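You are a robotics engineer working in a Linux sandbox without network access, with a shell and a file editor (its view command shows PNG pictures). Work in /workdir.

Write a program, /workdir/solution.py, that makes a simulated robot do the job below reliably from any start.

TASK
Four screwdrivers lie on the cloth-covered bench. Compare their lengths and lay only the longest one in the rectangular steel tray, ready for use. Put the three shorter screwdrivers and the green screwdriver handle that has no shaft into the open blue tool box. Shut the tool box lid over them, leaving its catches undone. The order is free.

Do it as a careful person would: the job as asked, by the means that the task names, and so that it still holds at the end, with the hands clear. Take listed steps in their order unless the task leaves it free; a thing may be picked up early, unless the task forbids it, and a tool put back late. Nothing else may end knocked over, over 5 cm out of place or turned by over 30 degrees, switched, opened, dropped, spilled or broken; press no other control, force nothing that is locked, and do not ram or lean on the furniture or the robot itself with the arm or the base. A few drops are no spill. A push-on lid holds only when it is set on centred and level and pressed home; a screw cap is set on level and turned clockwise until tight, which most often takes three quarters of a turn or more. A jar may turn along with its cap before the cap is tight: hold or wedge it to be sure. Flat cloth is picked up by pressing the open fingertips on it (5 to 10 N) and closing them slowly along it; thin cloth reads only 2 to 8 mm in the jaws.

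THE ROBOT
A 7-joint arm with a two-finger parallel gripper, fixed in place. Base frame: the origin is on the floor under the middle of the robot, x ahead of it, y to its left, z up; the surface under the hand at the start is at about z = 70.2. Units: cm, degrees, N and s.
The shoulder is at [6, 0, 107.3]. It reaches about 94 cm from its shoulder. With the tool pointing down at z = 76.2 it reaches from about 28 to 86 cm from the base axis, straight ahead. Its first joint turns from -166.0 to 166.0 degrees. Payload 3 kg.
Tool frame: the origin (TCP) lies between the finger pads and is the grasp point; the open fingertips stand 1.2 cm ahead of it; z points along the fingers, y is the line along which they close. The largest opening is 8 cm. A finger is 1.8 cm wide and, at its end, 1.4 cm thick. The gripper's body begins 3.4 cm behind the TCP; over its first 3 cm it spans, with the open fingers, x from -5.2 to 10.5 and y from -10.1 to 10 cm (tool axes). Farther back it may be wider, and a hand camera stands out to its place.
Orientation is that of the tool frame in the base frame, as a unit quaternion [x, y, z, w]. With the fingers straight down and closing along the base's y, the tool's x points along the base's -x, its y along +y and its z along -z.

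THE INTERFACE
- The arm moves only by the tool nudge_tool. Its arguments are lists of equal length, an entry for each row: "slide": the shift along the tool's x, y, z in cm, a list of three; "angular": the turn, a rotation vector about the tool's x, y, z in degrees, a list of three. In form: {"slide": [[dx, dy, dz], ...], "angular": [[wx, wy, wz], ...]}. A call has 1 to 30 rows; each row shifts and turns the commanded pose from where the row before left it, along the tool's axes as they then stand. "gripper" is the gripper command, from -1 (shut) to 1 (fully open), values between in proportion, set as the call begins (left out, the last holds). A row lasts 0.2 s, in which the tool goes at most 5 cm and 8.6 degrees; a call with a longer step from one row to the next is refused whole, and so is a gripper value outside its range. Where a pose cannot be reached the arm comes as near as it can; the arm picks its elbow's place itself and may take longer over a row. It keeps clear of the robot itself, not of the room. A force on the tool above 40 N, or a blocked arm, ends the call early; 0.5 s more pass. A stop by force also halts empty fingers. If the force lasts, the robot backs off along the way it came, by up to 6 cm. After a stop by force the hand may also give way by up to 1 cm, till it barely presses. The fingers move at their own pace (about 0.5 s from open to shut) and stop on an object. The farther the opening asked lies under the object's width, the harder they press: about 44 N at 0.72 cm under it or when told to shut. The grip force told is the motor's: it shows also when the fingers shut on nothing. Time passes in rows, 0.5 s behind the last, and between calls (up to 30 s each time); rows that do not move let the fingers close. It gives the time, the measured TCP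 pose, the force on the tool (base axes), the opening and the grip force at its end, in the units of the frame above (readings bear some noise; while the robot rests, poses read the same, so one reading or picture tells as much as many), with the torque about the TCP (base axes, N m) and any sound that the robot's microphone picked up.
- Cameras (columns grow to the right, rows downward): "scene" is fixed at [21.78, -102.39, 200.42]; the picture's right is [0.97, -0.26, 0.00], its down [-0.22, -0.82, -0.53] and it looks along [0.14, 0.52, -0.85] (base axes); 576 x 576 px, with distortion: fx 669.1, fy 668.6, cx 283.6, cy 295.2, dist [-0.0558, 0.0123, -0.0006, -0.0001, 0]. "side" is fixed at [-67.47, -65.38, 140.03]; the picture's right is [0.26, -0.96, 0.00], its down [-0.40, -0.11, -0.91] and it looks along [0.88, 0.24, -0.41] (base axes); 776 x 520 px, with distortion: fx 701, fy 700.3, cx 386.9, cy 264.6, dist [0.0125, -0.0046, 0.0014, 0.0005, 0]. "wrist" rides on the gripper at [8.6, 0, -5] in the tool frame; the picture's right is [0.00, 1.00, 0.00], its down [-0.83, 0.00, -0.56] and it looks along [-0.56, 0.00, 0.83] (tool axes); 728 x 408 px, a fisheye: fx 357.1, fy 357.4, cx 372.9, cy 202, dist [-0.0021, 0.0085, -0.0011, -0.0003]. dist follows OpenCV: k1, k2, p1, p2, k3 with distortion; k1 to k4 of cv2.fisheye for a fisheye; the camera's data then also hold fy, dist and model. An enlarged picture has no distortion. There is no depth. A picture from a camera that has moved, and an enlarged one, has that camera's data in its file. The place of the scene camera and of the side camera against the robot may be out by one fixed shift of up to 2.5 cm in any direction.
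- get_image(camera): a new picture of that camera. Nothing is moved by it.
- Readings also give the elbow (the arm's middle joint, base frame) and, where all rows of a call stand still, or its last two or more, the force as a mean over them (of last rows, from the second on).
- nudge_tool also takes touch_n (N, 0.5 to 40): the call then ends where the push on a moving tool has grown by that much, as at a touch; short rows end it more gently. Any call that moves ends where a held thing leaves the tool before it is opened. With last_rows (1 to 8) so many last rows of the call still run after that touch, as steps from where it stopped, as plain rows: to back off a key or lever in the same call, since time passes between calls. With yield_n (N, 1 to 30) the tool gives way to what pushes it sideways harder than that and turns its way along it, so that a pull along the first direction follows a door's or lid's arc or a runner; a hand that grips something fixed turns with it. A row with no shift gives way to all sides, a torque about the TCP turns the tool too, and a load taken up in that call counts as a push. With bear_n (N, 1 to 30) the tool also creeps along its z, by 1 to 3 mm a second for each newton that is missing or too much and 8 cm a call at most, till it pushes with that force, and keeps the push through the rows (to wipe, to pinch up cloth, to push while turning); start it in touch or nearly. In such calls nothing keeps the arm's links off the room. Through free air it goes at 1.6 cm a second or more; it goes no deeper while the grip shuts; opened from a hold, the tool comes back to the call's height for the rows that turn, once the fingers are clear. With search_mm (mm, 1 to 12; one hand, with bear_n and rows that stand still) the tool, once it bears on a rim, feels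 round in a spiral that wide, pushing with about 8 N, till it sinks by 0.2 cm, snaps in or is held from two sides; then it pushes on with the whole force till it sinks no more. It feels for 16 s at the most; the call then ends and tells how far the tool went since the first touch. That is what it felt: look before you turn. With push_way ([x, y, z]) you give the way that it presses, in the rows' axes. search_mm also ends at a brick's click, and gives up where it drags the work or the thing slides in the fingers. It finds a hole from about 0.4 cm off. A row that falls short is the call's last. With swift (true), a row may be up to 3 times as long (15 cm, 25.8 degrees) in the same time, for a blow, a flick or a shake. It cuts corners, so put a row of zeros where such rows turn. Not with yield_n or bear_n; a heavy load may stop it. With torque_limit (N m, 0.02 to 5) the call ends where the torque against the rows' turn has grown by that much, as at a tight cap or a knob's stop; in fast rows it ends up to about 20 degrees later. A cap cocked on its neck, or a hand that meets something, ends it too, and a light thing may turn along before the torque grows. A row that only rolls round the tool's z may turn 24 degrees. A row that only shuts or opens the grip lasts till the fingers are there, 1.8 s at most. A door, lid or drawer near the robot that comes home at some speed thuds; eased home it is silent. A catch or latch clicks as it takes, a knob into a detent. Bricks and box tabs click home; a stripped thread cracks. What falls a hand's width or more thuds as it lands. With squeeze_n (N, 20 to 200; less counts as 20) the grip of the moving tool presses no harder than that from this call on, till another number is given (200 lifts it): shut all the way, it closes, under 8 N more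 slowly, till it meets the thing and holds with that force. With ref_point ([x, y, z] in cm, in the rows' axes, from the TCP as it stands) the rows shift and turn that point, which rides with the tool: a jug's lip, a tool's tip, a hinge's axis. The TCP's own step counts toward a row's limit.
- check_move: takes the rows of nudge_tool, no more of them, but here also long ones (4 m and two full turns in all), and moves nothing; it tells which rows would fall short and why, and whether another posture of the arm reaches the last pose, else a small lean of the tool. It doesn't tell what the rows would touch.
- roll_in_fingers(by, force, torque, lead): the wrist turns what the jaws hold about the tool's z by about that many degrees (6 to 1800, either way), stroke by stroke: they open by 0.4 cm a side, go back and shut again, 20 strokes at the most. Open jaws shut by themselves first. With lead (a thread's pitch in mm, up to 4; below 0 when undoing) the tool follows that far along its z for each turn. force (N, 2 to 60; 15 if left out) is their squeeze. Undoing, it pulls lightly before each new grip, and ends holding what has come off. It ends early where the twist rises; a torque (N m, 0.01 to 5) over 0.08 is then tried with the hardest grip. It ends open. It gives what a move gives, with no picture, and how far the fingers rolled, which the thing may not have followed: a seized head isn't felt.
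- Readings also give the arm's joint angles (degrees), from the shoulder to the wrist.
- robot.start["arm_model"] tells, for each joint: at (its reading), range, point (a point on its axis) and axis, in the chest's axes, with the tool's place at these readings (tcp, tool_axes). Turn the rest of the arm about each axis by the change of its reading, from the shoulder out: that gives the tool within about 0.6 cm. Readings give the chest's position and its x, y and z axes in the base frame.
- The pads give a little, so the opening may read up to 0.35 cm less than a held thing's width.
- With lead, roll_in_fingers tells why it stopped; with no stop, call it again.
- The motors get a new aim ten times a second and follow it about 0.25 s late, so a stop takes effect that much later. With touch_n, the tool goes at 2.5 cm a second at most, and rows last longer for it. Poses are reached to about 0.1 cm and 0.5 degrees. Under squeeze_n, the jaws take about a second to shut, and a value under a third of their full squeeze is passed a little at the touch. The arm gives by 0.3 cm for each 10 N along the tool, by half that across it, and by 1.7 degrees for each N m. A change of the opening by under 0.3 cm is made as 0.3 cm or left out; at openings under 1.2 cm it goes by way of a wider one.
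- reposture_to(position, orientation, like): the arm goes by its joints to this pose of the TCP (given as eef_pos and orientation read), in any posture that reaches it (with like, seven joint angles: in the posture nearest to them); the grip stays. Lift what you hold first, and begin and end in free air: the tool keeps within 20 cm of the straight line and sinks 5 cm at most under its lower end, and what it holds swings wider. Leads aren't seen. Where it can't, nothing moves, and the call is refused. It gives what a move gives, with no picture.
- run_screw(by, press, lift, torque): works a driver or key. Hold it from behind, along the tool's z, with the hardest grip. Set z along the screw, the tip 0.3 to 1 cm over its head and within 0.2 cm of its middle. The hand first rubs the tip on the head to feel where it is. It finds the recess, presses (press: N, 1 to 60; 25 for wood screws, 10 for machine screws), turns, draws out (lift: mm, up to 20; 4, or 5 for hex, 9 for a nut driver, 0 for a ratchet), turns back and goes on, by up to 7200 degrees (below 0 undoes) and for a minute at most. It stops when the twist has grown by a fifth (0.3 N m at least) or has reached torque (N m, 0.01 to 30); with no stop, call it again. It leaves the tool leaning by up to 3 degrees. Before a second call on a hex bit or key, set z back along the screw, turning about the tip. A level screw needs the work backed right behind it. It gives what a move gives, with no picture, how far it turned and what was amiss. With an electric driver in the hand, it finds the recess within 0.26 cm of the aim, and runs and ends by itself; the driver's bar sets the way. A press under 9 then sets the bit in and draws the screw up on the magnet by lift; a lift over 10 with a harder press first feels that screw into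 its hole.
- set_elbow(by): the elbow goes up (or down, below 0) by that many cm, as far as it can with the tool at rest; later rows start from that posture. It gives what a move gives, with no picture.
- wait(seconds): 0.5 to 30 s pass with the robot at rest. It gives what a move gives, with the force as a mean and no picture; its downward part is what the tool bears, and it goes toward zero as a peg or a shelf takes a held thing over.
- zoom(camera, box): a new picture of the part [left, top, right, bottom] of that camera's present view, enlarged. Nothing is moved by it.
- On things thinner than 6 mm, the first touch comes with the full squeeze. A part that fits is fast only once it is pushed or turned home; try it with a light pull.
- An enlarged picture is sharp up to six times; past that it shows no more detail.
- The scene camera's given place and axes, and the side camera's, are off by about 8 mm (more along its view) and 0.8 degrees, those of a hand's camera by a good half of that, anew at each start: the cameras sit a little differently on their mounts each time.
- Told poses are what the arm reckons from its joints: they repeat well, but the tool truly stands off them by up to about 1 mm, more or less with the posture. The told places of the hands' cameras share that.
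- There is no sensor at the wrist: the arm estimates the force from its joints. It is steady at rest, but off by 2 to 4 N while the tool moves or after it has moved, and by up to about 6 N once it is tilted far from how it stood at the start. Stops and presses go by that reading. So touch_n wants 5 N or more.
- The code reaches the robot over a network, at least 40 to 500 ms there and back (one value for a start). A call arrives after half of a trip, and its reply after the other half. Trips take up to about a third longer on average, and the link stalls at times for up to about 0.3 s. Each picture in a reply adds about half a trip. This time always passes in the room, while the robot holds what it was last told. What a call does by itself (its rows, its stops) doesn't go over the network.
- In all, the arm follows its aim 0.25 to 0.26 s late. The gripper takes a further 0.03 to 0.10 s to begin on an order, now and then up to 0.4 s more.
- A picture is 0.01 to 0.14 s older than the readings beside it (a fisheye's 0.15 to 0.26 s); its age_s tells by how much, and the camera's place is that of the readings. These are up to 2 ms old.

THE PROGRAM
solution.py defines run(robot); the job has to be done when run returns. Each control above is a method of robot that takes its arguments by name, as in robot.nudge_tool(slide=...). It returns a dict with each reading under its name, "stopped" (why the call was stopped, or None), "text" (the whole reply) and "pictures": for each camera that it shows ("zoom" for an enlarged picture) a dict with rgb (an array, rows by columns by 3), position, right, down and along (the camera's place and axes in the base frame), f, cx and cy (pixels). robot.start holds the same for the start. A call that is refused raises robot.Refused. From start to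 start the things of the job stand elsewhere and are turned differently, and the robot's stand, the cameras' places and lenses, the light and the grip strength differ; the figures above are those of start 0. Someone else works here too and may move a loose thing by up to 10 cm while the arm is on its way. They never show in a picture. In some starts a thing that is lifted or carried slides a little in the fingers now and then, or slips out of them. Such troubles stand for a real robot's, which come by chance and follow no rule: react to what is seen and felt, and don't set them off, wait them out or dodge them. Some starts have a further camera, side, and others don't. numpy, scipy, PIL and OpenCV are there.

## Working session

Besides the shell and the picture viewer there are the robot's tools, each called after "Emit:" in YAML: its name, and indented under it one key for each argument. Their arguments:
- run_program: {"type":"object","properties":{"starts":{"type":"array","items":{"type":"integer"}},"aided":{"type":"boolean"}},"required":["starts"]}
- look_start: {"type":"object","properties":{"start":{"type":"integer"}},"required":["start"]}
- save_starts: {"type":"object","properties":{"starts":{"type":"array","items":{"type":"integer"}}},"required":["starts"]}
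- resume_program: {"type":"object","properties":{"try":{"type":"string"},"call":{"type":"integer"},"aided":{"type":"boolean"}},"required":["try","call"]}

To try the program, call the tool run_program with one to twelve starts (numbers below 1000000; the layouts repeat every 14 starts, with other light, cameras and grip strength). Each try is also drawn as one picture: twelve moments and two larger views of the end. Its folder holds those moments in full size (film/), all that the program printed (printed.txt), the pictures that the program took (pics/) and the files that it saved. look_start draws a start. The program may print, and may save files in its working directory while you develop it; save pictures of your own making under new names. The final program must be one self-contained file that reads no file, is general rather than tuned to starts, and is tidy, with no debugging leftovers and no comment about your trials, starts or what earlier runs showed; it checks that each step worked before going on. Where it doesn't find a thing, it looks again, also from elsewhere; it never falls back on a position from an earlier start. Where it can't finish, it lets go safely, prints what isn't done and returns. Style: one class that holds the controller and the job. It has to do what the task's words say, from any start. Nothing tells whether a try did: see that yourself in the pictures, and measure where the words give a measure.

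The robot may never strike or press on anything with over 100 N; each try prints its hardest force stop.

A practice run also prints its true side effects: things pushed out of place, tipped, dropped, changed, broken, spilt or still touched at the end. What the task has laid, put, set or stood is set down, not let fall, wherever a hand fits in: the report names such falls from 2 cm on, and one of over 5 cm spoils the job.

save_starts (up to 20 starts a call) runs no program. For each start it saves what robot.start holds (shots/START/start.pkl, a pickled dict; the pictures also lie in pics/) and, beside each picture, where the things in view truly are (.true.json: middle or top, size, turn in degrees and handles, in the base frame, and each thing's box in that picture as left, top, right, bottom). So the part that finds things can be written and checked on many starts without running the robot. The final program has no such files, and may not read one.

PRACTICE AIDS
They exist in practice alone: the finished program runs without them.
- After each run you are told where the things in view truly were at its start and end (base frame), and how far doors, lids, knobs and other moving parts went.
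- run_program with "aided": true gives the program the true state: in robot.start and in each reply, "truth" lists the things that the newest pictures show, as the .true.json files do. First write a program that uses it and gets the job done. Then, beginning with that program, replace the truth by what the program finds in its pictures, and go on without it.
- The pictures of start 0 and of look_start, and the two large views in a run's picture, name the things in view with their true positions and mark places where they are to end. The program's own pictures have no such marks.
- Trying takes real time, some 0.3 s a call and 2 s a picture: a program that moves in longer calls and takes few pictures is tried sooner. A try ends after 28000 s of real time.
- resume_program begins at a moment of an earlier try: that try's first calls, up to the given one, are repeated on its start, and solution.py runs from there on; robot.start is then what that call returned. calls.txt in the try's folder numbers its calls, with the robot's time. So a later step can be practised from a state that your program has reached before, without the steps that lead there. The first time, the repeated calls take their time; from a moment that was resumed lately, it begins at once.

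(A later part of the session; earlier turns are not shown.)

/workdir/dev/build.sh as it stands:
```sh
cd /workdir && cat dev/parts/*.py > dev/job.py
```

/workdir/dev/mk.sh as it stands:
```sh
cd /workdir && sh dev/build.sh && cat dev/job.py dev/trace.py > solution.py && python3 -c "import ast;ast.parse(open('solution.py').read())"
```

Emit:
resume_program:
  try: "029_start106"
  call: 108
  aided: true

```text
start 106: the program ran to its end; ended at 299 s after 13 calls; force stops 0; side effects: none; picture: runs/033_start106/film.png
truly, at the start (base frame, cm): large screwdriver middle [31.8, -35.9, 71.5], turned -109.0 degrees; tool tray top [50.6, -34.1, 70.6], turned -106.0 degrees; thin screwdriver middle [32.4, -15.6, 70.9], turned 56.0 degrees; toolbox top [75.7, 4.0, 70.6], turned -90.0 degrees; short screwdriver middle [44.9, -8.9, 71.1], turned 150.0 degrees; stubby screwdriver middle [23.4, -56.1, 71.8], turned -102.0 degrees; screwdriver handle middle [44.5, -56.2, 71.3], turned -14.0 degrees; tool box lid middle [91.2, 4.0, 87.6], turned to 105.0 degrees (shut 0.0, open 105.0)
truly, at the end (base frame, cm): large screwdriver middle [50.3, -34.3, 71.9], turned -129.0 degrees; tool tray top [50.6, -34.1, 70.6], turned -106.0 degrees; thin screwdriver middle [75.2, 9.5, 71.3], turned 11.0 degrees; toolbox top [75.7, 4.0, 70.6], turned -90.0 degrees; short screwdriver middle [75.3, 5.7, 71.5], turned 32.0 degrees; stubby screwdriver middle [23.4, -56.1, 71.8], turned -102.0 degrees; screwdriver handle middle [44.5, -56.2, 71.3], turned -14.0 degrees; tool box lid middle [91.2, 4.0, 87.6], turned to 105.0 degrees (shut 0.0, open 105.0); tool box middle [75.7, 4.0, 75.0], turned -90.0 degrees; tool box left catch middle [64.2, 14.0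, 76.7], turned to 80.0 degrees (shut 0.0, open 80.0); tool box right catch middle [64.2, -6.0, 76.7], turned to 80.0 degrees (shut 0.0, open 80.0); steel plate middle [60.2, 2.5, 70.4], turned -87.0 degrees; steel tumbler middle [55.7, -7.0, 75.2], turned -90.0 degrees; spray bottle middle [51.8, 17.0, 83.7], turned -30.0 degrees; grease tin middle [49.7, 3.0, 71.6], turned -80.0 degrees; spray bottle trigger middle [48.6, 18.8, 92.7], turned to -0.0 degrees (shut 0.0, open 20.0)
truly, parts that move: tool box lid turns from 0 (shut) to 105 (open) degrees: 105 at the start, 105 to 105 on the way, 105 at the end; tool box right catch turns from 0 (shut) to 80 (open) degrees: 80 at the start, 80 to 80 on the way, 80 at the end; spray bottle trigger turns from 0 (shut) to 20 (open) degrees: -0 at the start, -0 to -0 on the way, -0 at the end; tool box left catch turns from 0 (shut) to 80 (open) degrees: 80 at the start, 80 to 80 on the way, 80 at the end
REFUSED 109 [-22.4, 9.0, 2.4, 163.6, -18.7, -8.3, -148.7] [44.61, -9.89, 82.58] -> [-16.8, -28.99, 2.4, 161.23, 5.09, 32.35, -165.97] [44.63, -9.92, 101.59]
end True True
```

```bash
cd /workdir; sh dev/mk.sh
```

```text
(no output)
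```

Emit:
run_program:
  starts: [107,108,109,110,111,112,113,118,121,124]
  aided: true

```text
start 107: the program ran to its end; ended at 593 s after 239 calls; force stops 0; side effects: none; picture: runs/034_start107/film.png
truly, at the start (base frame, cm): large screwdriver middle [21.8, -28.1, 71.5], turned -95.0 degrees; tool tray top [54.0, -27.2, 70.6], turned 0.0 degrees; thin screwdriver middle [31.6, -33.4, 70.9], turned 80.0 degrees; toolbox top [80.1, 9.6, 70.6], turned 95.0 degrees; short screwdriver middle [39.7, -11.7, 71.1], turned 161.0 degrees; stubby screwdriver middle [46.7, -43.1, 71.8], turned -109.0 degrees; screwdriver handle middle [30.7, -58.4, 71.3], turned -13.0 degrees; tool box lid middle [64.6, 8.3, 87.6], turned to 105.0 degrees (shut 0.0, open 105.0)
truly, at the end (base frame, cm): large screwdriver middle [54.9, -28.0, 71.9], turned 155.0 degrees; tool tray top [54.0, -27.2, 70.6], turned 0.0 degrees; thin screwdriver middle [80.8, 15.4, 71.3], turned -33.0 degrees; short screwdriver middle [81.3, 9.5, 71.5], turned -22.0 degrees; stubby screwdriver middle [79.3, 1.1, 72.2], turned -37.0 degrees; screwdriver handle middle [78.8, 6.5, 71.7], turned -24.0 degrees; tool box lid middle [80.1, 9.5, 83.8], turned to -0.0 degrees (shut 0.0, open 105.0); spray bottle trigger middle [51.8, 21.9, 92.7], turned to -0.0 degrees (shut 0.0, open 20.0); kitchen scale tare button middle [60.1, 40.0, 89.9], slid to -0.0 (shut 0.0, open 0.2); spray bottle middle [55.0, 20.0, 83.7], turned -30.0 degrees; kitchen scale middle [68.7, 45.5, 88.9], turned -90.0 degrees; bulb switch rocker middle [86.8, 0.0, 134.3], turned to 7.0 degrees (shut -7.0, open 7.0)
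truly, parts that move: tool box lid turns from 0 (shut) to 105 (open) degrees: 105 at the start, -0 to 105 on the way, -0 at the end; spray bottle trigger turns from 0 (shut) to 20 (open) degrees: -0 at the start, -0 to -0 on the way, -0 at the end; bulb switch rocker turns from -7 (shut) to 7 (open) degrees: 7 at the start, 7 to 7 on the way, 7 at the end; kitchen scale tare button slides from 0 (shut) to 2 (open) mm: -0 at the start, -0 to -0 on the way, -0 at the end; top right chest drawer slides from 0 (shut) to 343 (open) mm: 0 at the start, 0 to 0 on the way, 0 at the end; tool box right catch turns from 0 (shut) to 80 (open) degrees: 80 at the start, 80 to 80 on the way, 80 at the end; tool box left catch turns from 0 (shut) to 80 (open) degrees: 80 at the start, 80 to 80 on the way, 80 at the end
end 239 592.5 1009.73 [0.45, 0.42, 0.67, 0.03, -0.54, 0.04] 70.2

start 108: the program ran to its end; ended at 537 s after 231 calls; force stops 0; side effects: none; picture: runs/034_start108/film.png
truly, at the start (base frame, cm): large screwdriver middle [32.7, -34.3, 71.5], turned -90.0 degrees; tool tray top [62.9, -46.0, 70.6], turned -133.0 degrees; thin screwdriver middle [42.5, -46.3, 70.9], turned -61.0 degrees; toolbox top [84.0, -7.8, 70.6], turned -90.0 degrees; short screwdriver middle [50.6, -26.4, 71.1], turned 5.0 degrees; stubby screwdriver middle [31.5, -77.2, 71.8], turned -20.0 degrees; screwdriver handle middle [45.9, -72.0, 71.3], turned -162.0 degrees; tool box lid middle [97.7, -7.8, 88.8], turned to 92.6 degrees (shut 0.0, open 105.0); spray bottle trigger middle [56.8, 7.0, 92.7], turned to -0.0 degrees (shut 0.0, open 20.0); spanner middle [34.0, -16.8, 70.6], turned -10.0 degrees
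truly, at the end (base frame, cm): large screwdriver middle [62.7, -46.3, 71.9], turned -108.0 degrees; tool tray top [62.9, -46.0, 70.6], turned -133.0 degrees; thin screwdriver middle [83.2, -1.8, 71.3], turned 16.0 degrees; short screwdriver middle [83.4, -7.1, 71.5], turned 4.0 degrees; stubby screwdriver middle [83.6, -15.2, 72.2], turned -19.0 degrees; screwdriver handle middle [81.5, -11.3, 71.7], turned 175.0 degrees; tool box lid middle [83.8, -8.0, 83.8], turned to -0.0 degrees (shut 0.0, open 105.0); spray bottle trigger middle [56.8, 7.0, 92.7], turned to -0.0 degrees (shut 0.0, open 20.0); kitchen scale tare button middle [65.1, 25.0, 89.9], slid to -0.0 (shut 0.0, open 0.2); kitchen scale middle [73.7, 30.5, 88.9], turned -90.0 degrees; spray bottle middle [60.0, 5.2, 83.7], turned -30.0 degrees; tool box left catch middle [72.5, 1.8, 76.7], turned to 80.0 degrees (shut 0.0, open 80.0); bulb switch rocker middle [91.7, -15.0, 134.3], turned to 7.0 degrees (shut -7.0, open 7.0)
truly, parts that move: tool box lid turns from 0 (shut) to 105 (open) degrees: 92.6 at the start, -0 to 92.7 on the way, -0 at the end; spray bottle trigger turns from 0 (shut) to 20 (open) degrees: -0 at the start, -0 to -0 on the way, -0 at the end; tool box right catch turns from 0 (shut) to 80 (open) degrees: 80 at the start, 80 to 80 on the way, 80 at the end; tool box left catch turns from 0 (shut) to 80 (open) degrees: 80 at the start, 80 to 80 on the way, 80 at the end; kitchen scale tare button slides from 0 (shut) to 2 (open) mm: -0 at the start, -0 to -0 on the way, -0 at the end; bulb switch rocker turns from -7 (shut) to 7 (open) degrees: 7 at the start, 7 to 7 on the way, 7 at the end
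end 231 536.7 930.37 [0.18, 0.4, 0.94, 0.05, -0.03, 0.32] 70.2

start 109: the program ran to its end; ended at 478 s after 233 calls; force stops 0; side effects: none; picture: runs/034_start109/film.png
truly, at the start (base frame, cm): large screwdriver middle [27.4, -41.9, 71.5], turned 102.0 degrees; tool tray top [60.1, -29.5, 70.6], turned -102.0 degrees; thin screwdriver middle [25.8, -24.9, 70.9], turned -168.0 degrees; toolbox top [79.0, 6.0, 70.6], turned -90.0 degrees; short screwdriver middle [32.1, -13.9, 71.1], turned -138.0 degrees; stubby screwdriver middle [48.2, -62.2, 71.8], turned -130.0 degrees; screwdriver handle middle [26.6, -68.7, 71.3], turned 170.0 degrees; tool box lid middle [92.7, 6.0, 88.8], turned to 92.6 degrees (shut 0.0, open 105.0)
truly, at the end (base frame, cm): large screwdriver middle [59.9, -29.8, 71.9], turned -126.0 degrees; tool tray top [60.1, -29.5, 70.6], turned -102.0 degrees; thin screwdriver middle [78.4, 12.2, 71.3], turned 11.0 degrees; short screwdriver middle [78.4, 7.5, 71.5], turned 13.0 degrees; stubby screwdriver middle [81.2, -2.5, 72.2], turned 39.0 degrees; screwdriver handle middle [78.2, 2.3, 71.7], turned -142.0 degrees; tool box lid middle [78.9, 5.9, 83.8], turned to -0.0 degrees (shut 0.0, open 105.0); spray bottle trigger middle [51.8, 20.9, 92.7], turned to -0.0 degrees (shut 0.0, open 20.0); kitchen scale tare button middle [60.1, 40.0, 89.9], slid to -0.0 (shut 0.0, open 0.2); spray bottle middle [55.0, 19.0, 83.7], turned -30.0 degrees; kitchen scale middle [68.7, 45.5, 88.9], turned -90.0 degrees; tool box left catch middle [67.5, 15.7, 76.7], turned to 80.0 degrees (shut 0.0, open 80.0)
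truly, parts that move: tool box lid turns from 0 (shut) to 105 (open) degrees: 92.6 at the start, -0 to 92.7 on the way, -0 at the end; tool box right catch turns from 0 (shut) to 80 (open) degrees: 80 at the start, 80 to 80 on the way, 80 at the end; spray bottle trigger turns from 0 (shut) to 20 (open) degrees: -0 at the start, -0 to -0 on the way, -0 at the end; tool box left catch turns from 0 (shut) to 80 (open) degrees: 80 at the start, 80 to 80 on the way, 80 at the end; kitchen scale tare button slides from 0 (shut) to 2 (open) mm: -0 at the start, -0 to -0 on the way, -0 at the end
end 233 478.1 914.13 [-0.31, -0.34, -0.6, 0.28, -0.19, -0.05] 70.2

start 110: the program ran to its end; ended at 483 s after 229 calls; force stops 0; side effects: none; picture: runs/034_start110/film.png
truly, at the start (base frame, cm): large screwdriver middle [37.2, -30.5, 71.5], turned 84.0 degrees; tool tray top [59.4, -30.0, 70.6], turned -89.0 degrees; thin screwdriver middle [31.0, -49.3, 70.9], turned 140.0 degrees; toolbox top [84.0, -0.1, 70.6], turned -90.0 degrees; short screwdriver middle [43.3, -22.0, 71.1], turned 87.0 degrees; stubby screwdriver middle [37.6, -77.5, 71.8], turned 150.0 degrees; screwdriver handle middle [45.2, -47.4, 71.3], turned -63.0 degrees; tool box lid middle [97.7, -0.1, 88.8], turned to 92.6 degrees (shut 0.0, open 105.0)
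truly, at the end (base frame, cm): large screwdriver middle [59.4, -29.9, 71.9], turned 67.0 degrees; tool tray top [59.4, -30.0, 70.6], turned -89.0 degrees; thin screwdriver middle [83.3, 5.7, 71.3], turned -13.0 degrees; short screwdriver middle [83.4, 2.0, 71.5], turned -17.0 degrees; stubby screwdriver middle [82.2, -8.2, 72.2], turned 161.0 degrees; screwdriver handle middle [84.5, -2.6, 71.7], turned 161.0 degrees; tool box lid middle [83.6, -0.4, 83.8], turned to -0.0 degrees (shut 0.0, open 105.0); spray bottle trigger middle [56.8, 14.7, 92.7], turned to -0.0 degrees (shut 0.0, open 20.0); spray bottle middle [60.0, 12.9, 83.7], turned -30.0 degrees; kitchen scale tare button middle [65.1, 40.0, 89.9], slid to -0.0 (shut 0.0, open 0.2); bulb switch rocker middle [91.8, 0.0, 134.3], turned to 7.0 degrees (shut -7.0, open 7.0); tool box left catch middle [72.3, 9.6, 76.7], turned to 80.0 degrees (shut 0.0, open 80.0); kitchen scale middle [73.7, 45.5, 88.9], turned -90.0 degrees
truly, parts that move: tool box lid turns from 0 (shut) to 105 (open) degrees: 92.6 at the start, -0 to 92.7 on the way, -0 at the end; spray bottle trigger turns from 0 (shut) to 20 (open) degrees: -0 at the start, -0 to -0 on the way, -0 at the end; tool box right catch turns from 0 (shut) to 80 (open) degrees: 80 at the start, 80 to 80 on the way, 80 at the end; tool box left catch turns from 0 (shut) to 80 (open) degrees: 80 at the start, 80 to 80 on the way, 80 at the end; kitchen scale tare button slides from 0 (shut) to 2 (open) mm: -0 at the start, -0 to -0 on the way, -0 at the end; bulb switch rocker turns from -7 (shut) to 7 (open) degrees: 7 at the start, 7 to 7 on the way, 7 at the end
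end 229 483.1 895.06 [0.01, 0.09, -0.53, -0.17, -0.37, 0.35] 70.2

start 111: the program ran to its end; ended at 501 s after 236 calls; force stops 0; side effects: none; picture: runs/034_start111/film.png
truly, at the start (base frame, cm): large screwdriver middle [26.7, -26.2, 71.5], turned -93.0 degrees; tool tray top [57.2, -25.3, 70.6], turned 84.0 degrees; thin screwdriver middle [37.7, -29.4, 70.9], turned -72.0 degrees; toolbox top [75.7, 9.0, 70.6], turned -90.0 degrees; short screwdriver middle [44.8, -3.1, 71.1], turned 155.0 degrees; stubby screwdriver middle [37.5, -64.3, 71.8], turned -68.0 degrees; screwdriver handle middle [28.2, -50.5, 71.3], turned -129.0 degrees; tool box lid middle [91.2, 9.0, 87.6], turned to 105.0 degrees (shut 0.0, open 105.0); spray bottle trigger middle [48.5, 23.9, 92.7], turned to -0.0 degrees (shut 0.0, open 20.0); steel tumbler middle [55.7, -2.0, 75.2], turned -90.0 degrees; tool box right catch middle [64.2, -1.0, 76.7], turned to 80.0 degrees (shut 0.0, open 80.0); grease tin middle [49.7, 8.0, 71.6], turned -80.0 degrees
truly, at the end (base frame, cm): large screwdriver middle [57.2, -25.2, 71.9], turned -121.0 degrees; tool tray top [57.2, -25.3, 70.6], turned 84.0 degrees; thin screwdriver middle [75.4, 15.1, 71.3], turned 14.0 degrees; short screwdriver middle [74.6, 11.0, 71.5], turned 32.0 degrees; stubby screwdriver middle [76.4, 1.6, 72.2], turned 36.0 degrees; screwdriver handle middle [75.2, 6.1, 71.7], turned 20.0 degrees; tool box lid middle [75.5, 9.0, 83.8], turned to -0.0 degrees (shut 0.0, open 105.0); spray bottle trigger middle [48.5, 23.9, 92.7], turned to -0.0 degrees (shut 0.0, open 20.0); kitchen scale tare button middle [60.1, 45.0, 89.9], slid to -0.0 (shut 0.0, open 0.2); spray bottle middle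 [51.7, 22.0, 83.7], turned -30.0 degrees; tool box left catch middle [64.2, 19.0, 76.7], turned to 80.0 degrees (shut 0.0, open 80.0); kitchen scale middle [68.7, 50.5, 88.9], turned -90.0 degrees
truly, parts that move: tool box lid turns from 0 (shut) to 105 (open) degrees: 105 at the start, -0 to 105 on the way, -0 at the end; spray bottle trigger turns from 0 (shut) to 20 (open) degrees: -0 at the start, -0 to -0 on the way, -0 at the end; tool box right catch turns from 0 (shut) to 80 (open) degrees: 80 at the start, 80 to 80 on the way, 80 at the end; tool box left catch turns from 0 (shut) to 80 (open) degrees: 80 at the start, 80 to 80 on the way, 80 at the end; kitchen scale tare button slides from 0 (shut) to 2 (open) mm: -0 at the start, -0 to -0 on the way, -0 at the end
end 236 500.4 929.59 [0.22, 0.44, 0.08, 0.19, 0.07, -0.47] 70.2

start 112: the program ran to its end; ended at 494 s after 227 calls; force stops 0; side effects: none; picture: runs/034_start112/film.png
truly, at the start (base frame, cm): large screwdriver middle [29.1, -29.9, 71.5], turned -89.0 degrees; tool tray top [61.0, -30.1, 70.6], turned -88.0 degrees; thin screwdriver middle [43.9, -55.8, 70.9], turned 155.0 degrees; toolbox top [84.0, 1.4, 70.6], turned -90.0 degrees; short screwdriver middle [39.6, -18.2, 71.1], turned 43.0 degrees; stubby screwdriver middle [39.9, -70.4, 71.8], turned 115.0 degrees; screwdriver handle middle [29.9, -61.0, 71.3], turned -30.0 degrees; tool box lid middle [97.7, 1.4, 88.8], turned to 92.6 degrees (shut 0.0, open 105.0); spray bottle trigger middle [56.8, 16.2, 92.7], turned to -0.0 degrees (shut 0.0, open 20.0); spray bottle middle [60.0, 14.4, 83.7], turned -30.0 degrees; kitchen scale tare button middle [65.1, 35.0, 89.9], slid to -0.0 (shut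 0.0, open 0.2)
truly, at the end (base frame, cm): large screwdriver middle [60.8, -30.3, 71.9], turned 68.0 degrees; tool tray top [61.0, -30.1, 70.6], turned -88.0 degrees; thin screwdriver middle [84.1, 7.5, 71.3], turned -7.0 degrees; short screwdriver middle [83.8, 3.0, 71.5], turned -29.0 degrees; stubby screwdriver middle [83.1, -6.9, 72.2], turned 146.0 degrees; screwdriver handle middle [83.8, -2.5, 71.7], turned 158.0 degrees; tool box lid middle [83.8, 1.1, 83.8], turned to -0.0 degrees (shut 0.0, open 105.0); spray bottle trigger middle [56.8, 16.2, 92.7], turned to -0.0 degrees (shut 0.0, open 20.0); kitchen scale tare button middle [65.1, 35.0, 89.9], slid to -0.0 (shut 0.0, open 0.2); spray bottle middle [60.0, 14.4, 83.7], turned -30.0 degrees; kitchen scale middle [73.7, 40.5, 88.9], turned -90.0 degrees; tool box left catch middle [72.4, 11.0, 76.7], turned to 80.0 degrees (shut 0.0, open 80.0); bulb switch rocker middle [91.8, -5.0, 134.3], turned to 7.0 degrees (shut -7.0, open 7.0)
truly, parts that move: tool box lid turns from 0 (shut) to 105 (open) degrees: 92.6 at the start, -0 to 92.8 on the way, -0 at the end; spray bottle trigger turns from 0 (shut) to 20 (open) degrees: -0 at the start, -0 to -0 on the way, -0 at the end; kitchen scale tare button slides from 0 (shut) to 2 (open) mm: -0 at the start, -0 to -0 on the way, -0 at the end; tool box right catch turns from 0 (shut) to 80 (open) degrees: 80 at the start, 80 to 80 on the way, 80 at the end; tool box left catch turns from 0 (shut) to 80 (open) degrees: 80 at the start, 80 to 80 on the way, 80 at the end; bulb switch rocker turns from -7 (shut) to 7 (open) degrees: 7 at the start, 7 to 7 on the way, 7 at the end
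end 227 493.6 924.63 [0.61, -0.22, -0.65, 0.29, -0.18, -0.35] 70.2

start 113: the program ran to its end; ended at 503 s after 233 calls; force stops 1, the hardest at 40 N; side effects: none; picture: runs/034_start113/film.png
truly, at the start (base frame, cm): large screwdriver middle [30.2, -40.2, 71.5], turned -129.0 degrees; tool tray top [62.2, -39.6, 70.6], turned 167.0 degrees; thin screwdriver middle [43.9, -42.2, 70.9], turned -81.0 degrees; toolbox top [84.0, -4.0, 70.6], turned -90.0 degrees; short screwdriver middle [51.9, -20.3, 71.1], turned -42.0 degrees; stubby screwdriver middle [35.8, -72.5, 71.8], turned -87.0 degrees; screwdriver handle middle [29.0, -58.7, 71.3], turned 1.0 degrees; tool box lid middle [97.7, -4.0, 88.8], turned to 92.6 degrees (shut 0.0, open 105.0); spray bottle trigger middle [56.8, 10.9, 92.7], turned to -0.0 degrees (shut 0.0, open 20.0); spray bottle middle [60.0, 9.0, 83.7], turned -30.0 degrees; kitchen scale tare button middle [65.1, 35.0, 89.9], slid to -0.0 (shut 0.0, open 0.2)
truly, at the end (base frame, cm): large screwdriver middle [62.0, -39.8, 71.9], turned -169.0 degrees; tool tray top [62.2, -39.6, 70.6], turned 167.0 degrees; thin screwdriver middle [83.6, 2.2, 71.3], turned -10.0 degrees; short screwdriver middle [84.0, -1.7, 71.5], turned -16.0 degrees; stubby screwdriver middle [82.2, -11.6, 72.2], turned 4.0 degrees; screwdriver handle middle [85.3, -7.2, 71.7], turned -19.0 degrees; tool box lid middle [83.8, -4.1, 83.8], turned to -0.0 degrees (shut 0.0, open 105.0); spray bottle trigger middle [56.8, 10.9, 92.7], turned to -0.0 degrees (shut 0.0, open 20.0); kitchen scale tare button middle [65.1, 35.0, 89.9], slid to -0.0 (shut 0.0, open 0.2); spray bottle middle [60.0, 9.0, 83.7], turned -30.0 degrees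; kitchen scale middle [73.7, 40.5, 88.9], turned -90.0 degrees; tool box left catch middle [72.5, 5.8, 76.7], turned to 80.0 degrees (shut 0.0, open 80.0)
truly, parts that move: tool box lid turns from 0 (shut) to 105 (open) degrees: 92.6 at the start, -0 to 92.9 on the way, -0 at the end; spray bottle trigger turns from 0 (shut) to 20 (open) degrees: -0 at the start, -0 to -0 on the way, -0 at the end; kitchen scale tare button slides from 0 (shut) to 2 (open) mm: -0 at the start, -0 to -0 on the way, -0 at the end; tool box right catch turns from 0 (shut) to 80 (open) degrees: 80 at the start, 80 to 80 on the way, 80 at the end; tool box left catch turns from 0 (shut) to 80 (open) degrees: 80 at the start, 80 to 80 on the way, 80 at the end
end 233 502.5 897.36 [0.06, 0.34, -0.01, -0.26, -0.31, -0.13] 70.2

start 118: the program ran to its end; ended at 537 s after 258 calls; force stops 0; side effects: none; picture: runs/034_start118/film.png
truly, at the start (base frame, cm): large screwdriver middle [28.8, -21.7, 71.5], turned -110.0 degrees; tool tray top [62.8, -28.9, 70.6], turned 179.0 degrees; thin screwdriver middle [37.2, -34.4, 70.9], turned 91.0 degrees; short screwdriver middle [45.5, -11.3, 71.1], turned -165.0 degrees; stubby screwdriver middle [59.5, -52.3, 71.8], turned -68.0 degrees; screwdriver handle middle [45.2, -64.4, 71.3], turned 81.0 degrees; tool box lid middle [97.7, 5.3, 88.8], turned to 92.6 degrees (shut 0.0, open 105.0)
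truly, at the end (base frame, cm): large screwdriver middle [63.3, -29.0, 71.9], turned -25.0 degrees; tool tray top [62.8, -28.9, 70.6], turned 179.0 degrees; thin screwdriver middle [83.2, 11.2, 71.3], turned 8.0 degrees; short screwdriver middle [82.6, 6.5, 71.5], turned -1.0 degrees; stubby screwdriver middle [83.3, -3.5, 72.2], turned -28.0 degrees; screwdriver handle middle [84.4, 1.9, 71.7], turned 161.0 degrees; tool box lid middle [83.7, 5.2, 83.8], turned to -0.0 degrees (shut 0.0, open 105.0); spray bottle trigger middle [56.8, 20.1, 92.7], turned to -0.0 degrees (shut 0.0, open 20.0); spray bottle middle [60.0, 18.2, 83.7], turned -30.0 degrees; kitchen scale tare button middle [65.1, 45.0, 89.9], slid to -0.0 (shut 0.0, open 0.2); tool box left catch middle [72.4, 15.2, 76.7], turned to 80.0 degrees (shut 0.0, open 80.0); kitchen scale middle [73.7, 50.5, 88.9], turned -90.0 degrees
truly, parts that move: tool box lid turns from 0 (shut) to 105 (open) degrees: 92.6 at the start, -0 to 92.7 on the way, -0 at the end; spray bottle trigger turns from 0 (shut) to 20 (open) degrees: -0 at the start, -0 to -0 on the way, -0 at the end; tool box right catch turns from 0 (shut) to 80 (open) degrees: 80 at the start, 80 to 80 on the way, 80 at the end; tool box left catch turns from 0 (shut) to 80 (open) degrees: 80 at the start, 80 to 80 on the way, 80 at the end; kitchen scale tare button slides from 0 (shut) to 2 (open) mm: -0 at the start, -0 to -0 on the way, -0 at the end
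The red tool: it is not where it was.
end 258 536.8 954.52 [0.4, 0.33, -0.24, -0.21, -0.39, 0.43] 70.2

start 121: the program ran to its end; ended at 554 s after 248 calls; force stops 0; side effects: none; picture: runs/034_start121/film.png
truly, at the start (base frame, cm): large screwdriver middle [21.8, -28.2, 71.5], turned -95.0 degrees; tool tray top [54.0, -27.2, 70.6], turned 0.0 degrees; thin screwdriver middle [31.6, -33.4, 70.9], turned 80.0 degrees; short screwdriver middle [39.6, -11.7, 71.1], turned 161.0 degrees; stubby screwdriver middle [46.7, -43.1, 71.8], turned -109.0 degrees; screwdriver handle middle [30.7, -58.4, 71.3], turned -13.0 degrees; tool box lid middle [64.6, 8.3, 87.6], turned to 105.0 degrees (shut 0.0, open 105.0)
truly, at the end (base frame, cm): large screwdriver middle [54.7, -27.6, 71.9], turned 155.0 degrees; tool tray top [54.0, -27.2, 70.6], turned 0.0 degrees; thin screwdriver middle [78.3, 8.8, 71.3], turned -31.0 degrees; short screwdriver middle [81.1, 10.4, 71.5], turned -33.0 degrees; stubby screwdriver middle [78.8, 0.3, 72.2], turned -39.0 degrees; screwdriver handle middle [78.4, 5.3, 71.7], turned -36.0 degrees; tool box lid middle [80.3, 9.6, 83.8], turned to -0.0 degrees (shut 0.0, open 105.0); spray bottle trigger middle [51.8, 21.8, 92.7], turned to -0.0 degrees (shut 0.0, open 20.0); kitchen scale tare button middle [60.1, 40.0, 89.9], slid to -0.0 (shut 0.0, open 0.2); spray bottle middle [55.0, 20.0, 83.7], turned -30.0 degrees; kitchen scale middle [68.7, 45.5, 88.9], turned -90.0 degrees
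truly, parts that move: tool box lid turns from 0 (shut) to 105 (open) degrees: 105 at the start, -0 to 105 on the way, -0 at the end; spray bottle trigger turns from 0 (shut) to 20 (open) degrees: -0 at the start, -0 to -0 on the way, -0 at the end; kitchen scale tare button slides from 0 (shut) to 2 (open) mm: -0 at the start, -0 to -0 on the way, -0 at the end; tool box left catch turns from 0 (shut) to 80 (open) degrees: 80 at the start, 80 to 80 on the way, 80 at the end; tool box right catch turns from 0 (shut) to 80 (open) degrees: 80 at the start, 80 to 80 on the way, 80 at the end; top right chest drawer slides from 0 (shut) to 343 (open) mm: 0 at the start, 0 to 0 on the way, 0 at the end
end 248 553.8 1002.27 [-0.1, 0.25, -0.21, 0.41, 0.45, -0.0] 70.2

start 124: the program ran to its end; ended at 495 s after 227 calls; force stops 0; side effects: none; picture: runs/034_start124/film.png
truly, at the start (base frame, cm): large screwdriver middle [37.2, -30.5, 71.5], turned 84.0 degrees; tool tray top [59.4, -30.0, 70.6], turned -89.0 degrees; thin screwdriver middle [31.0, -49.3, 70.9], turned 140.0 degrees; toolbox top [84.0, -0.1, 70.6], turned -90.0 degrees; short screwdriver middle [43.3, -22.0, 71.1], turned 87.0 degrees; stubby screwdriver middle [37.6, -77.5, 71.8], turned 150.0 degrees; screwdriver handle middle [45.2, -47.4, 71.3], turned -63.0 degrees; tool box lid middle [97.7, -0.1, 88.8], turned to 92.6 degrees (shut 0.0, open 105.0); spray bottle trigger middle [56.8, 14.7, 92.7], turned to -0.0 degrees (shut 0.0, open 20.0); spanner middle [34.0, -9.1, 70.6], turned -10.0 degrees
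truly, at the end (base frame, cm): large screwdriver middle [59.4, -30.4, 71.9], turned -113.0 degrees; tool tray top [59.4, -30.0, 70.6], turned -89.0 degrees; thin screwdriver middle [83.5, 5.4, 71.3], turned 8.0 degrees; toolbox top [84.1, -0.2, 70.6], turned -90.0 degrees; short screwdriver middle [83.1, 1.0, 71.5], turned 5.0 degrees; stubby screwdriver middle [83.2, -8.6, 72.2], turned 156.0 degrees; screwdriver handle middle [84.5, -3.8, 71.7], turned -18.0 degrees; tool box lid middle [83.8, -0.2, 83.8], turned to -0.0 degrees (shut 0.0, open 105.0); spray bottle trigger middle [56.8, 14.7, 92.7], turned to -0.0 degrees (shut 0.0, open 20.0); spray bottle middle [60.0, 12.9, 83.7], turned -30.0 degrees; kitchen scale tare button middle [65.1, 40.0, 89.9], slid to -0.0 (shut 0.0, open 0.2); tool box left catch middle [72.5, 9.8, 76.7], turned to 80.0 degrees (shut 0.0, open 80.0); kitchen scale middle [73.7, 45.5, 88.9], turned -90.0 degrees
truly, parts that move: tool box lid turns from 0 (shut) to 105 (open) degrees: 92.6 at the start, -0 to 92.7 on the way, -0 at the end; spray bottle trigger turns from 0 (shut) to 20 (open) degrees: -0 at the start, -0 to -0 on the way, -0 at the end; tool box right catch turns from 0 (shut) to 80 (open) degrees: 80 at the start, 80 to 80 on the way, 80 at the end; tool box left catch turns from 0 (shut) to 80 (open) degrees: 80 at the start, 80 to 80 on the way, 80 at the end; kitchen scale tare button slides from 0 (shut) to 2 (open) mm: -0 at the start, -0 to -0 on the way, -0 at the end
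end 227 494.9 901.92 [0.07, -0.22, -0.39, 0.0, 0.43, -0.44] 70.2
```

```bash
cd /workdir; python3 dev/ev.py 034 | grep -v "^end" | cut -c1-150
```

```text
== 034_start107
  find 63 yellow 1 0.99 [22.25, -23.26] -96.0 ([1.0, 0.0, -0.0], -1)
  inhand  74 [-0.9, 0.0, 0.0] 0 2.81 | shut 66 2.81 34.8 [-
  plan 80 brown [35.3, 47.8, 43.2, 33.4] pick [-0.4, 0.1, 0.8, 0.7, 0.3] [-100.0, 3.0, 0.0] 4.18 put [76.6, 16.8, 75.7] [147.0, 21.0, 5.0] fall 2.17 g
      T 100 thin screwdriver [80.0, 14.5, 73.4] -> [81.1, 15.6, 71.3] -33.0 60
  plan 104 red [30.4, 39.4, 34.3, 27.3] pick [-0.0, -0.4, 0.8, 0.7, 5.3] [-19.0, -0.0, 0.0] 1.99 put [78.3, 11.6, 75.1] [152.0, 18.0, 3.0] fall 1.78 g
      T 126 short screwdriver [80.8, 10.2, 73.4] -> [81.6, 9.6, 71.5] -23.0 0
  plan 130 green [44.5, 44.7, 34.6, 34.0] pick [3.6, -0.4, 0.9, 0.7, -1.7] [168.0, 7.0, -4.0] 12.96 put [78.4, 6.0, 74.2] [154.0, 19.0, 2.0] fall 1.71
      T 154 screwdriver handle [78.4, 5.9, 73.4] -> [79.0, 6.7, 71.7] -25.0 60
  plan 158 blue [20.2, 31.3, 23.9, 18.6] pick [1.4, 0.1, 0.8, 0.8, -0.6] [67.0, -2.0, -1.0] 2.38 put [78.3, 3.4, 75.6] [149.0, 19.0, 6.0] fall 1.71 ga
      T 179 stubby screwdriver [80.2, 2.1, 74.3] -> [79.5, 1.2, 72.2] -38.0 22
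  find 207 brown 2 0.45 [78.03, 17.39] -32.31 ([-0.1, -0.2, 0.0], 1)
  lidplan 218 [61.0, 53.3, 56.4, 50.5] 26.83 [65.25, 18.23, 98.33] [-176.0, 20.0, 0.0] [-176.0, -16.0, 0.0]
== 034_start108
  find 97 brown 1 0.3 [78.32, -3.28] 23.04 ([-1.8, -0.3, 0.0], 7)
      T 171 stubby screwdriver [83.7, -15.1, 73.9] -> [83.4, -15.1, 72.2] -20.0 0
   STOP 218 nudge_tool stopped in row 23: the held thing left the tool [75.62, -17.84, 88.08] [-0.6, 0.6, 0.0] 0.0
== 034_start109
  find 109 red 1 0.66 [33.83, -12.51] -138.0 ([0.1, 0.1, 0.0], 0)
  find 162 blue 1 0.7 [49.5, -61.17] -140.0 ([0.5, 0.3, 0.1], -10)
   STOP 220 nudge_tool stopped in row 28: the held thing left the tool [69.4, -3.79, 84.19] [0.6, 0.3, 2.8] 0.0
== 034_start110
  find 76 yellow 1 0.32 [57.46, -35.14] 64.0 ([0.3, -0.3, -0.0], -3)
  inhand  168 [-0.3, 0.4, -0.1] 2 3.64 | shut 159 3.64 32.7 [
== 034_start111
   STOP 114 nudge_tool stopped in row 9: force [46.56, -4.12, 71.89] [-0.2, -2.3, 1.1] 3.97
== 034_start112
  find 77 yellow 1 0.47 [58.23, -35.9] 66.52 ([-0.3, 0.3, -0.0], -1)
      T 119 short screwdriver [83.5, 4.5, 73.0] -> [83.8, 3.3, 71.5] -30.0 60
   STOP 214 nudge_tool stopped in row 28: the held thing left the tool [74.21, -9.04, 83.59] [-2.8, 1.5, 0.7] 0.0
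== 034_start113
  inhand  79 [0.4, 0.1, -0.3] 5 2.83 | shut 74 2.83 25.4 [-
   STOP 92 nudge_tool stopped in row 10: the force on the tool passed its limit at 40 N (the readings are from after the stop) [43.18, -38.51, 71.54] 
  find 105 brown 1 0.47 [80.02, 3.04] -9.87 ([-0.2, -0.1, 0.0], 1)
== 034_start118
  find 118 red 1 0.42 [48.08, -11.02] -151.0 ([-0.2, 0.4, 0.0], 14)
The red tool: it is not where it was.
  plan 175 blue [28.6, 38.9, 32.4, 27.9] pick [13.7, 20.0, 0.6, 0.7, 20.8] [124.0, -19.0, -15.0] 0.95 put [80.8, -1.3, 74.5] [173.0, -10.0, 7.0] fall 
  find 184 blue 1 0.63 [60.24, -51.09] -91.0 ([1.3, 1.1, 0.1], -23)
  inhand  196 [-0.2, -0.9, 0.2] 23 4.02 | shut 187 4.02 22.3 [
== 034_start121
  plan 80 brown [35.0, 49.0, 46.2, 33.3] pick [-0.2, 0.1, 0.8, 0.8, 0.9] [-100.0, 3.0, 0.0] 4.31 put [77.1, 16.3, 75.6] [145.0, 20.0, 5.0] fall 2.11 g
      T 99 thin screwdriver [80.2, 13.9, 73.6] -> [78.4, 8.8, 71.3] -31.0 60
  find 103 brown 1 0.27 [74.13, 16.41] -76.08 ([-4.2, 4.3, 0.0], -45)
  find 114 brown 3 0.7 [76.18, 9.87] -29.08 ([0.9, -0.2, 0.0], 2)
  plan 114 red [30.9, 42.2, 34.8, 27.6] pick [3.3, 0.1, 0.8, 0.8, 7.6] [-19.0, 1.0, -3.0] 2.16 put [77.8, 12.1, 75.1] [156.0, 20.0, 1.0] fall 1.83 gap
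      T 135 short screwdriver [80.5, 10.9, 73.4] -> [81.2, 10.4, 71.5] -34.0 0
  plan 139 green [47.1, 44.2, 35.7, 32.9] pick [-0.8, 0.2, 0.8, 0.8, 2.1] [168.0, 1.0, 1.0] 14.76 put [78.5, 5.5, 74.3] [147.0, 19.0, 4.0] fall 1.74 g
      T 162 screwdriver handle [78.3, 5.5, 73.5] -> [78.5, 5.3, 71.7] -37.0 0
  plan 166 blue [21.5, 37.0, 27.5, 20.9] pick [3.4, 1.0, 0.8, 0.8, 2.6] [68.0, -1.0, -3.0] 2.47 put [77.8, 2.5, 75.5] [147.0, 20.0, 8.0] fall 1.72 gap
      T 187 stubby screwdriver [79.6, 1.2, 74.2] -> [78.8, 0.4, 72.2] -39.0 22
  tight way 191 [0.0, 0.0] [0.0, 0.0] 13.57 0.79 8.62 0.71 8.03 0.82 8.03 0.82
  lidplan 227 [61.0, 53.4, 56.4, 50.5] 26.79 [65.25, 18.29, 98.33] [-176.0, 20.0, 0.0] [-176.0, -16.0, 0.0]
== 034_start124
  inhand  165 [-0.2, 0.6, -0.1] 3 3.69 | shut 156 3.7 32.9 [0
```

```bash
cd /workdir && cat dev/final.sh && sh dev/final.sh && wc solution.py && python3 -c "import ast;ast.parse(open('solution.py').read())" && grep -n "dbg\|truth\|open(" solution.py | head
```

```text
cd /workdir && sh dev/build.sh && grep -v 'self\.dbg' dev/job.py > solution.py && python3 -c "import solution" && rm -rf __pycache__
 1227  7969 67264 solution.py
```

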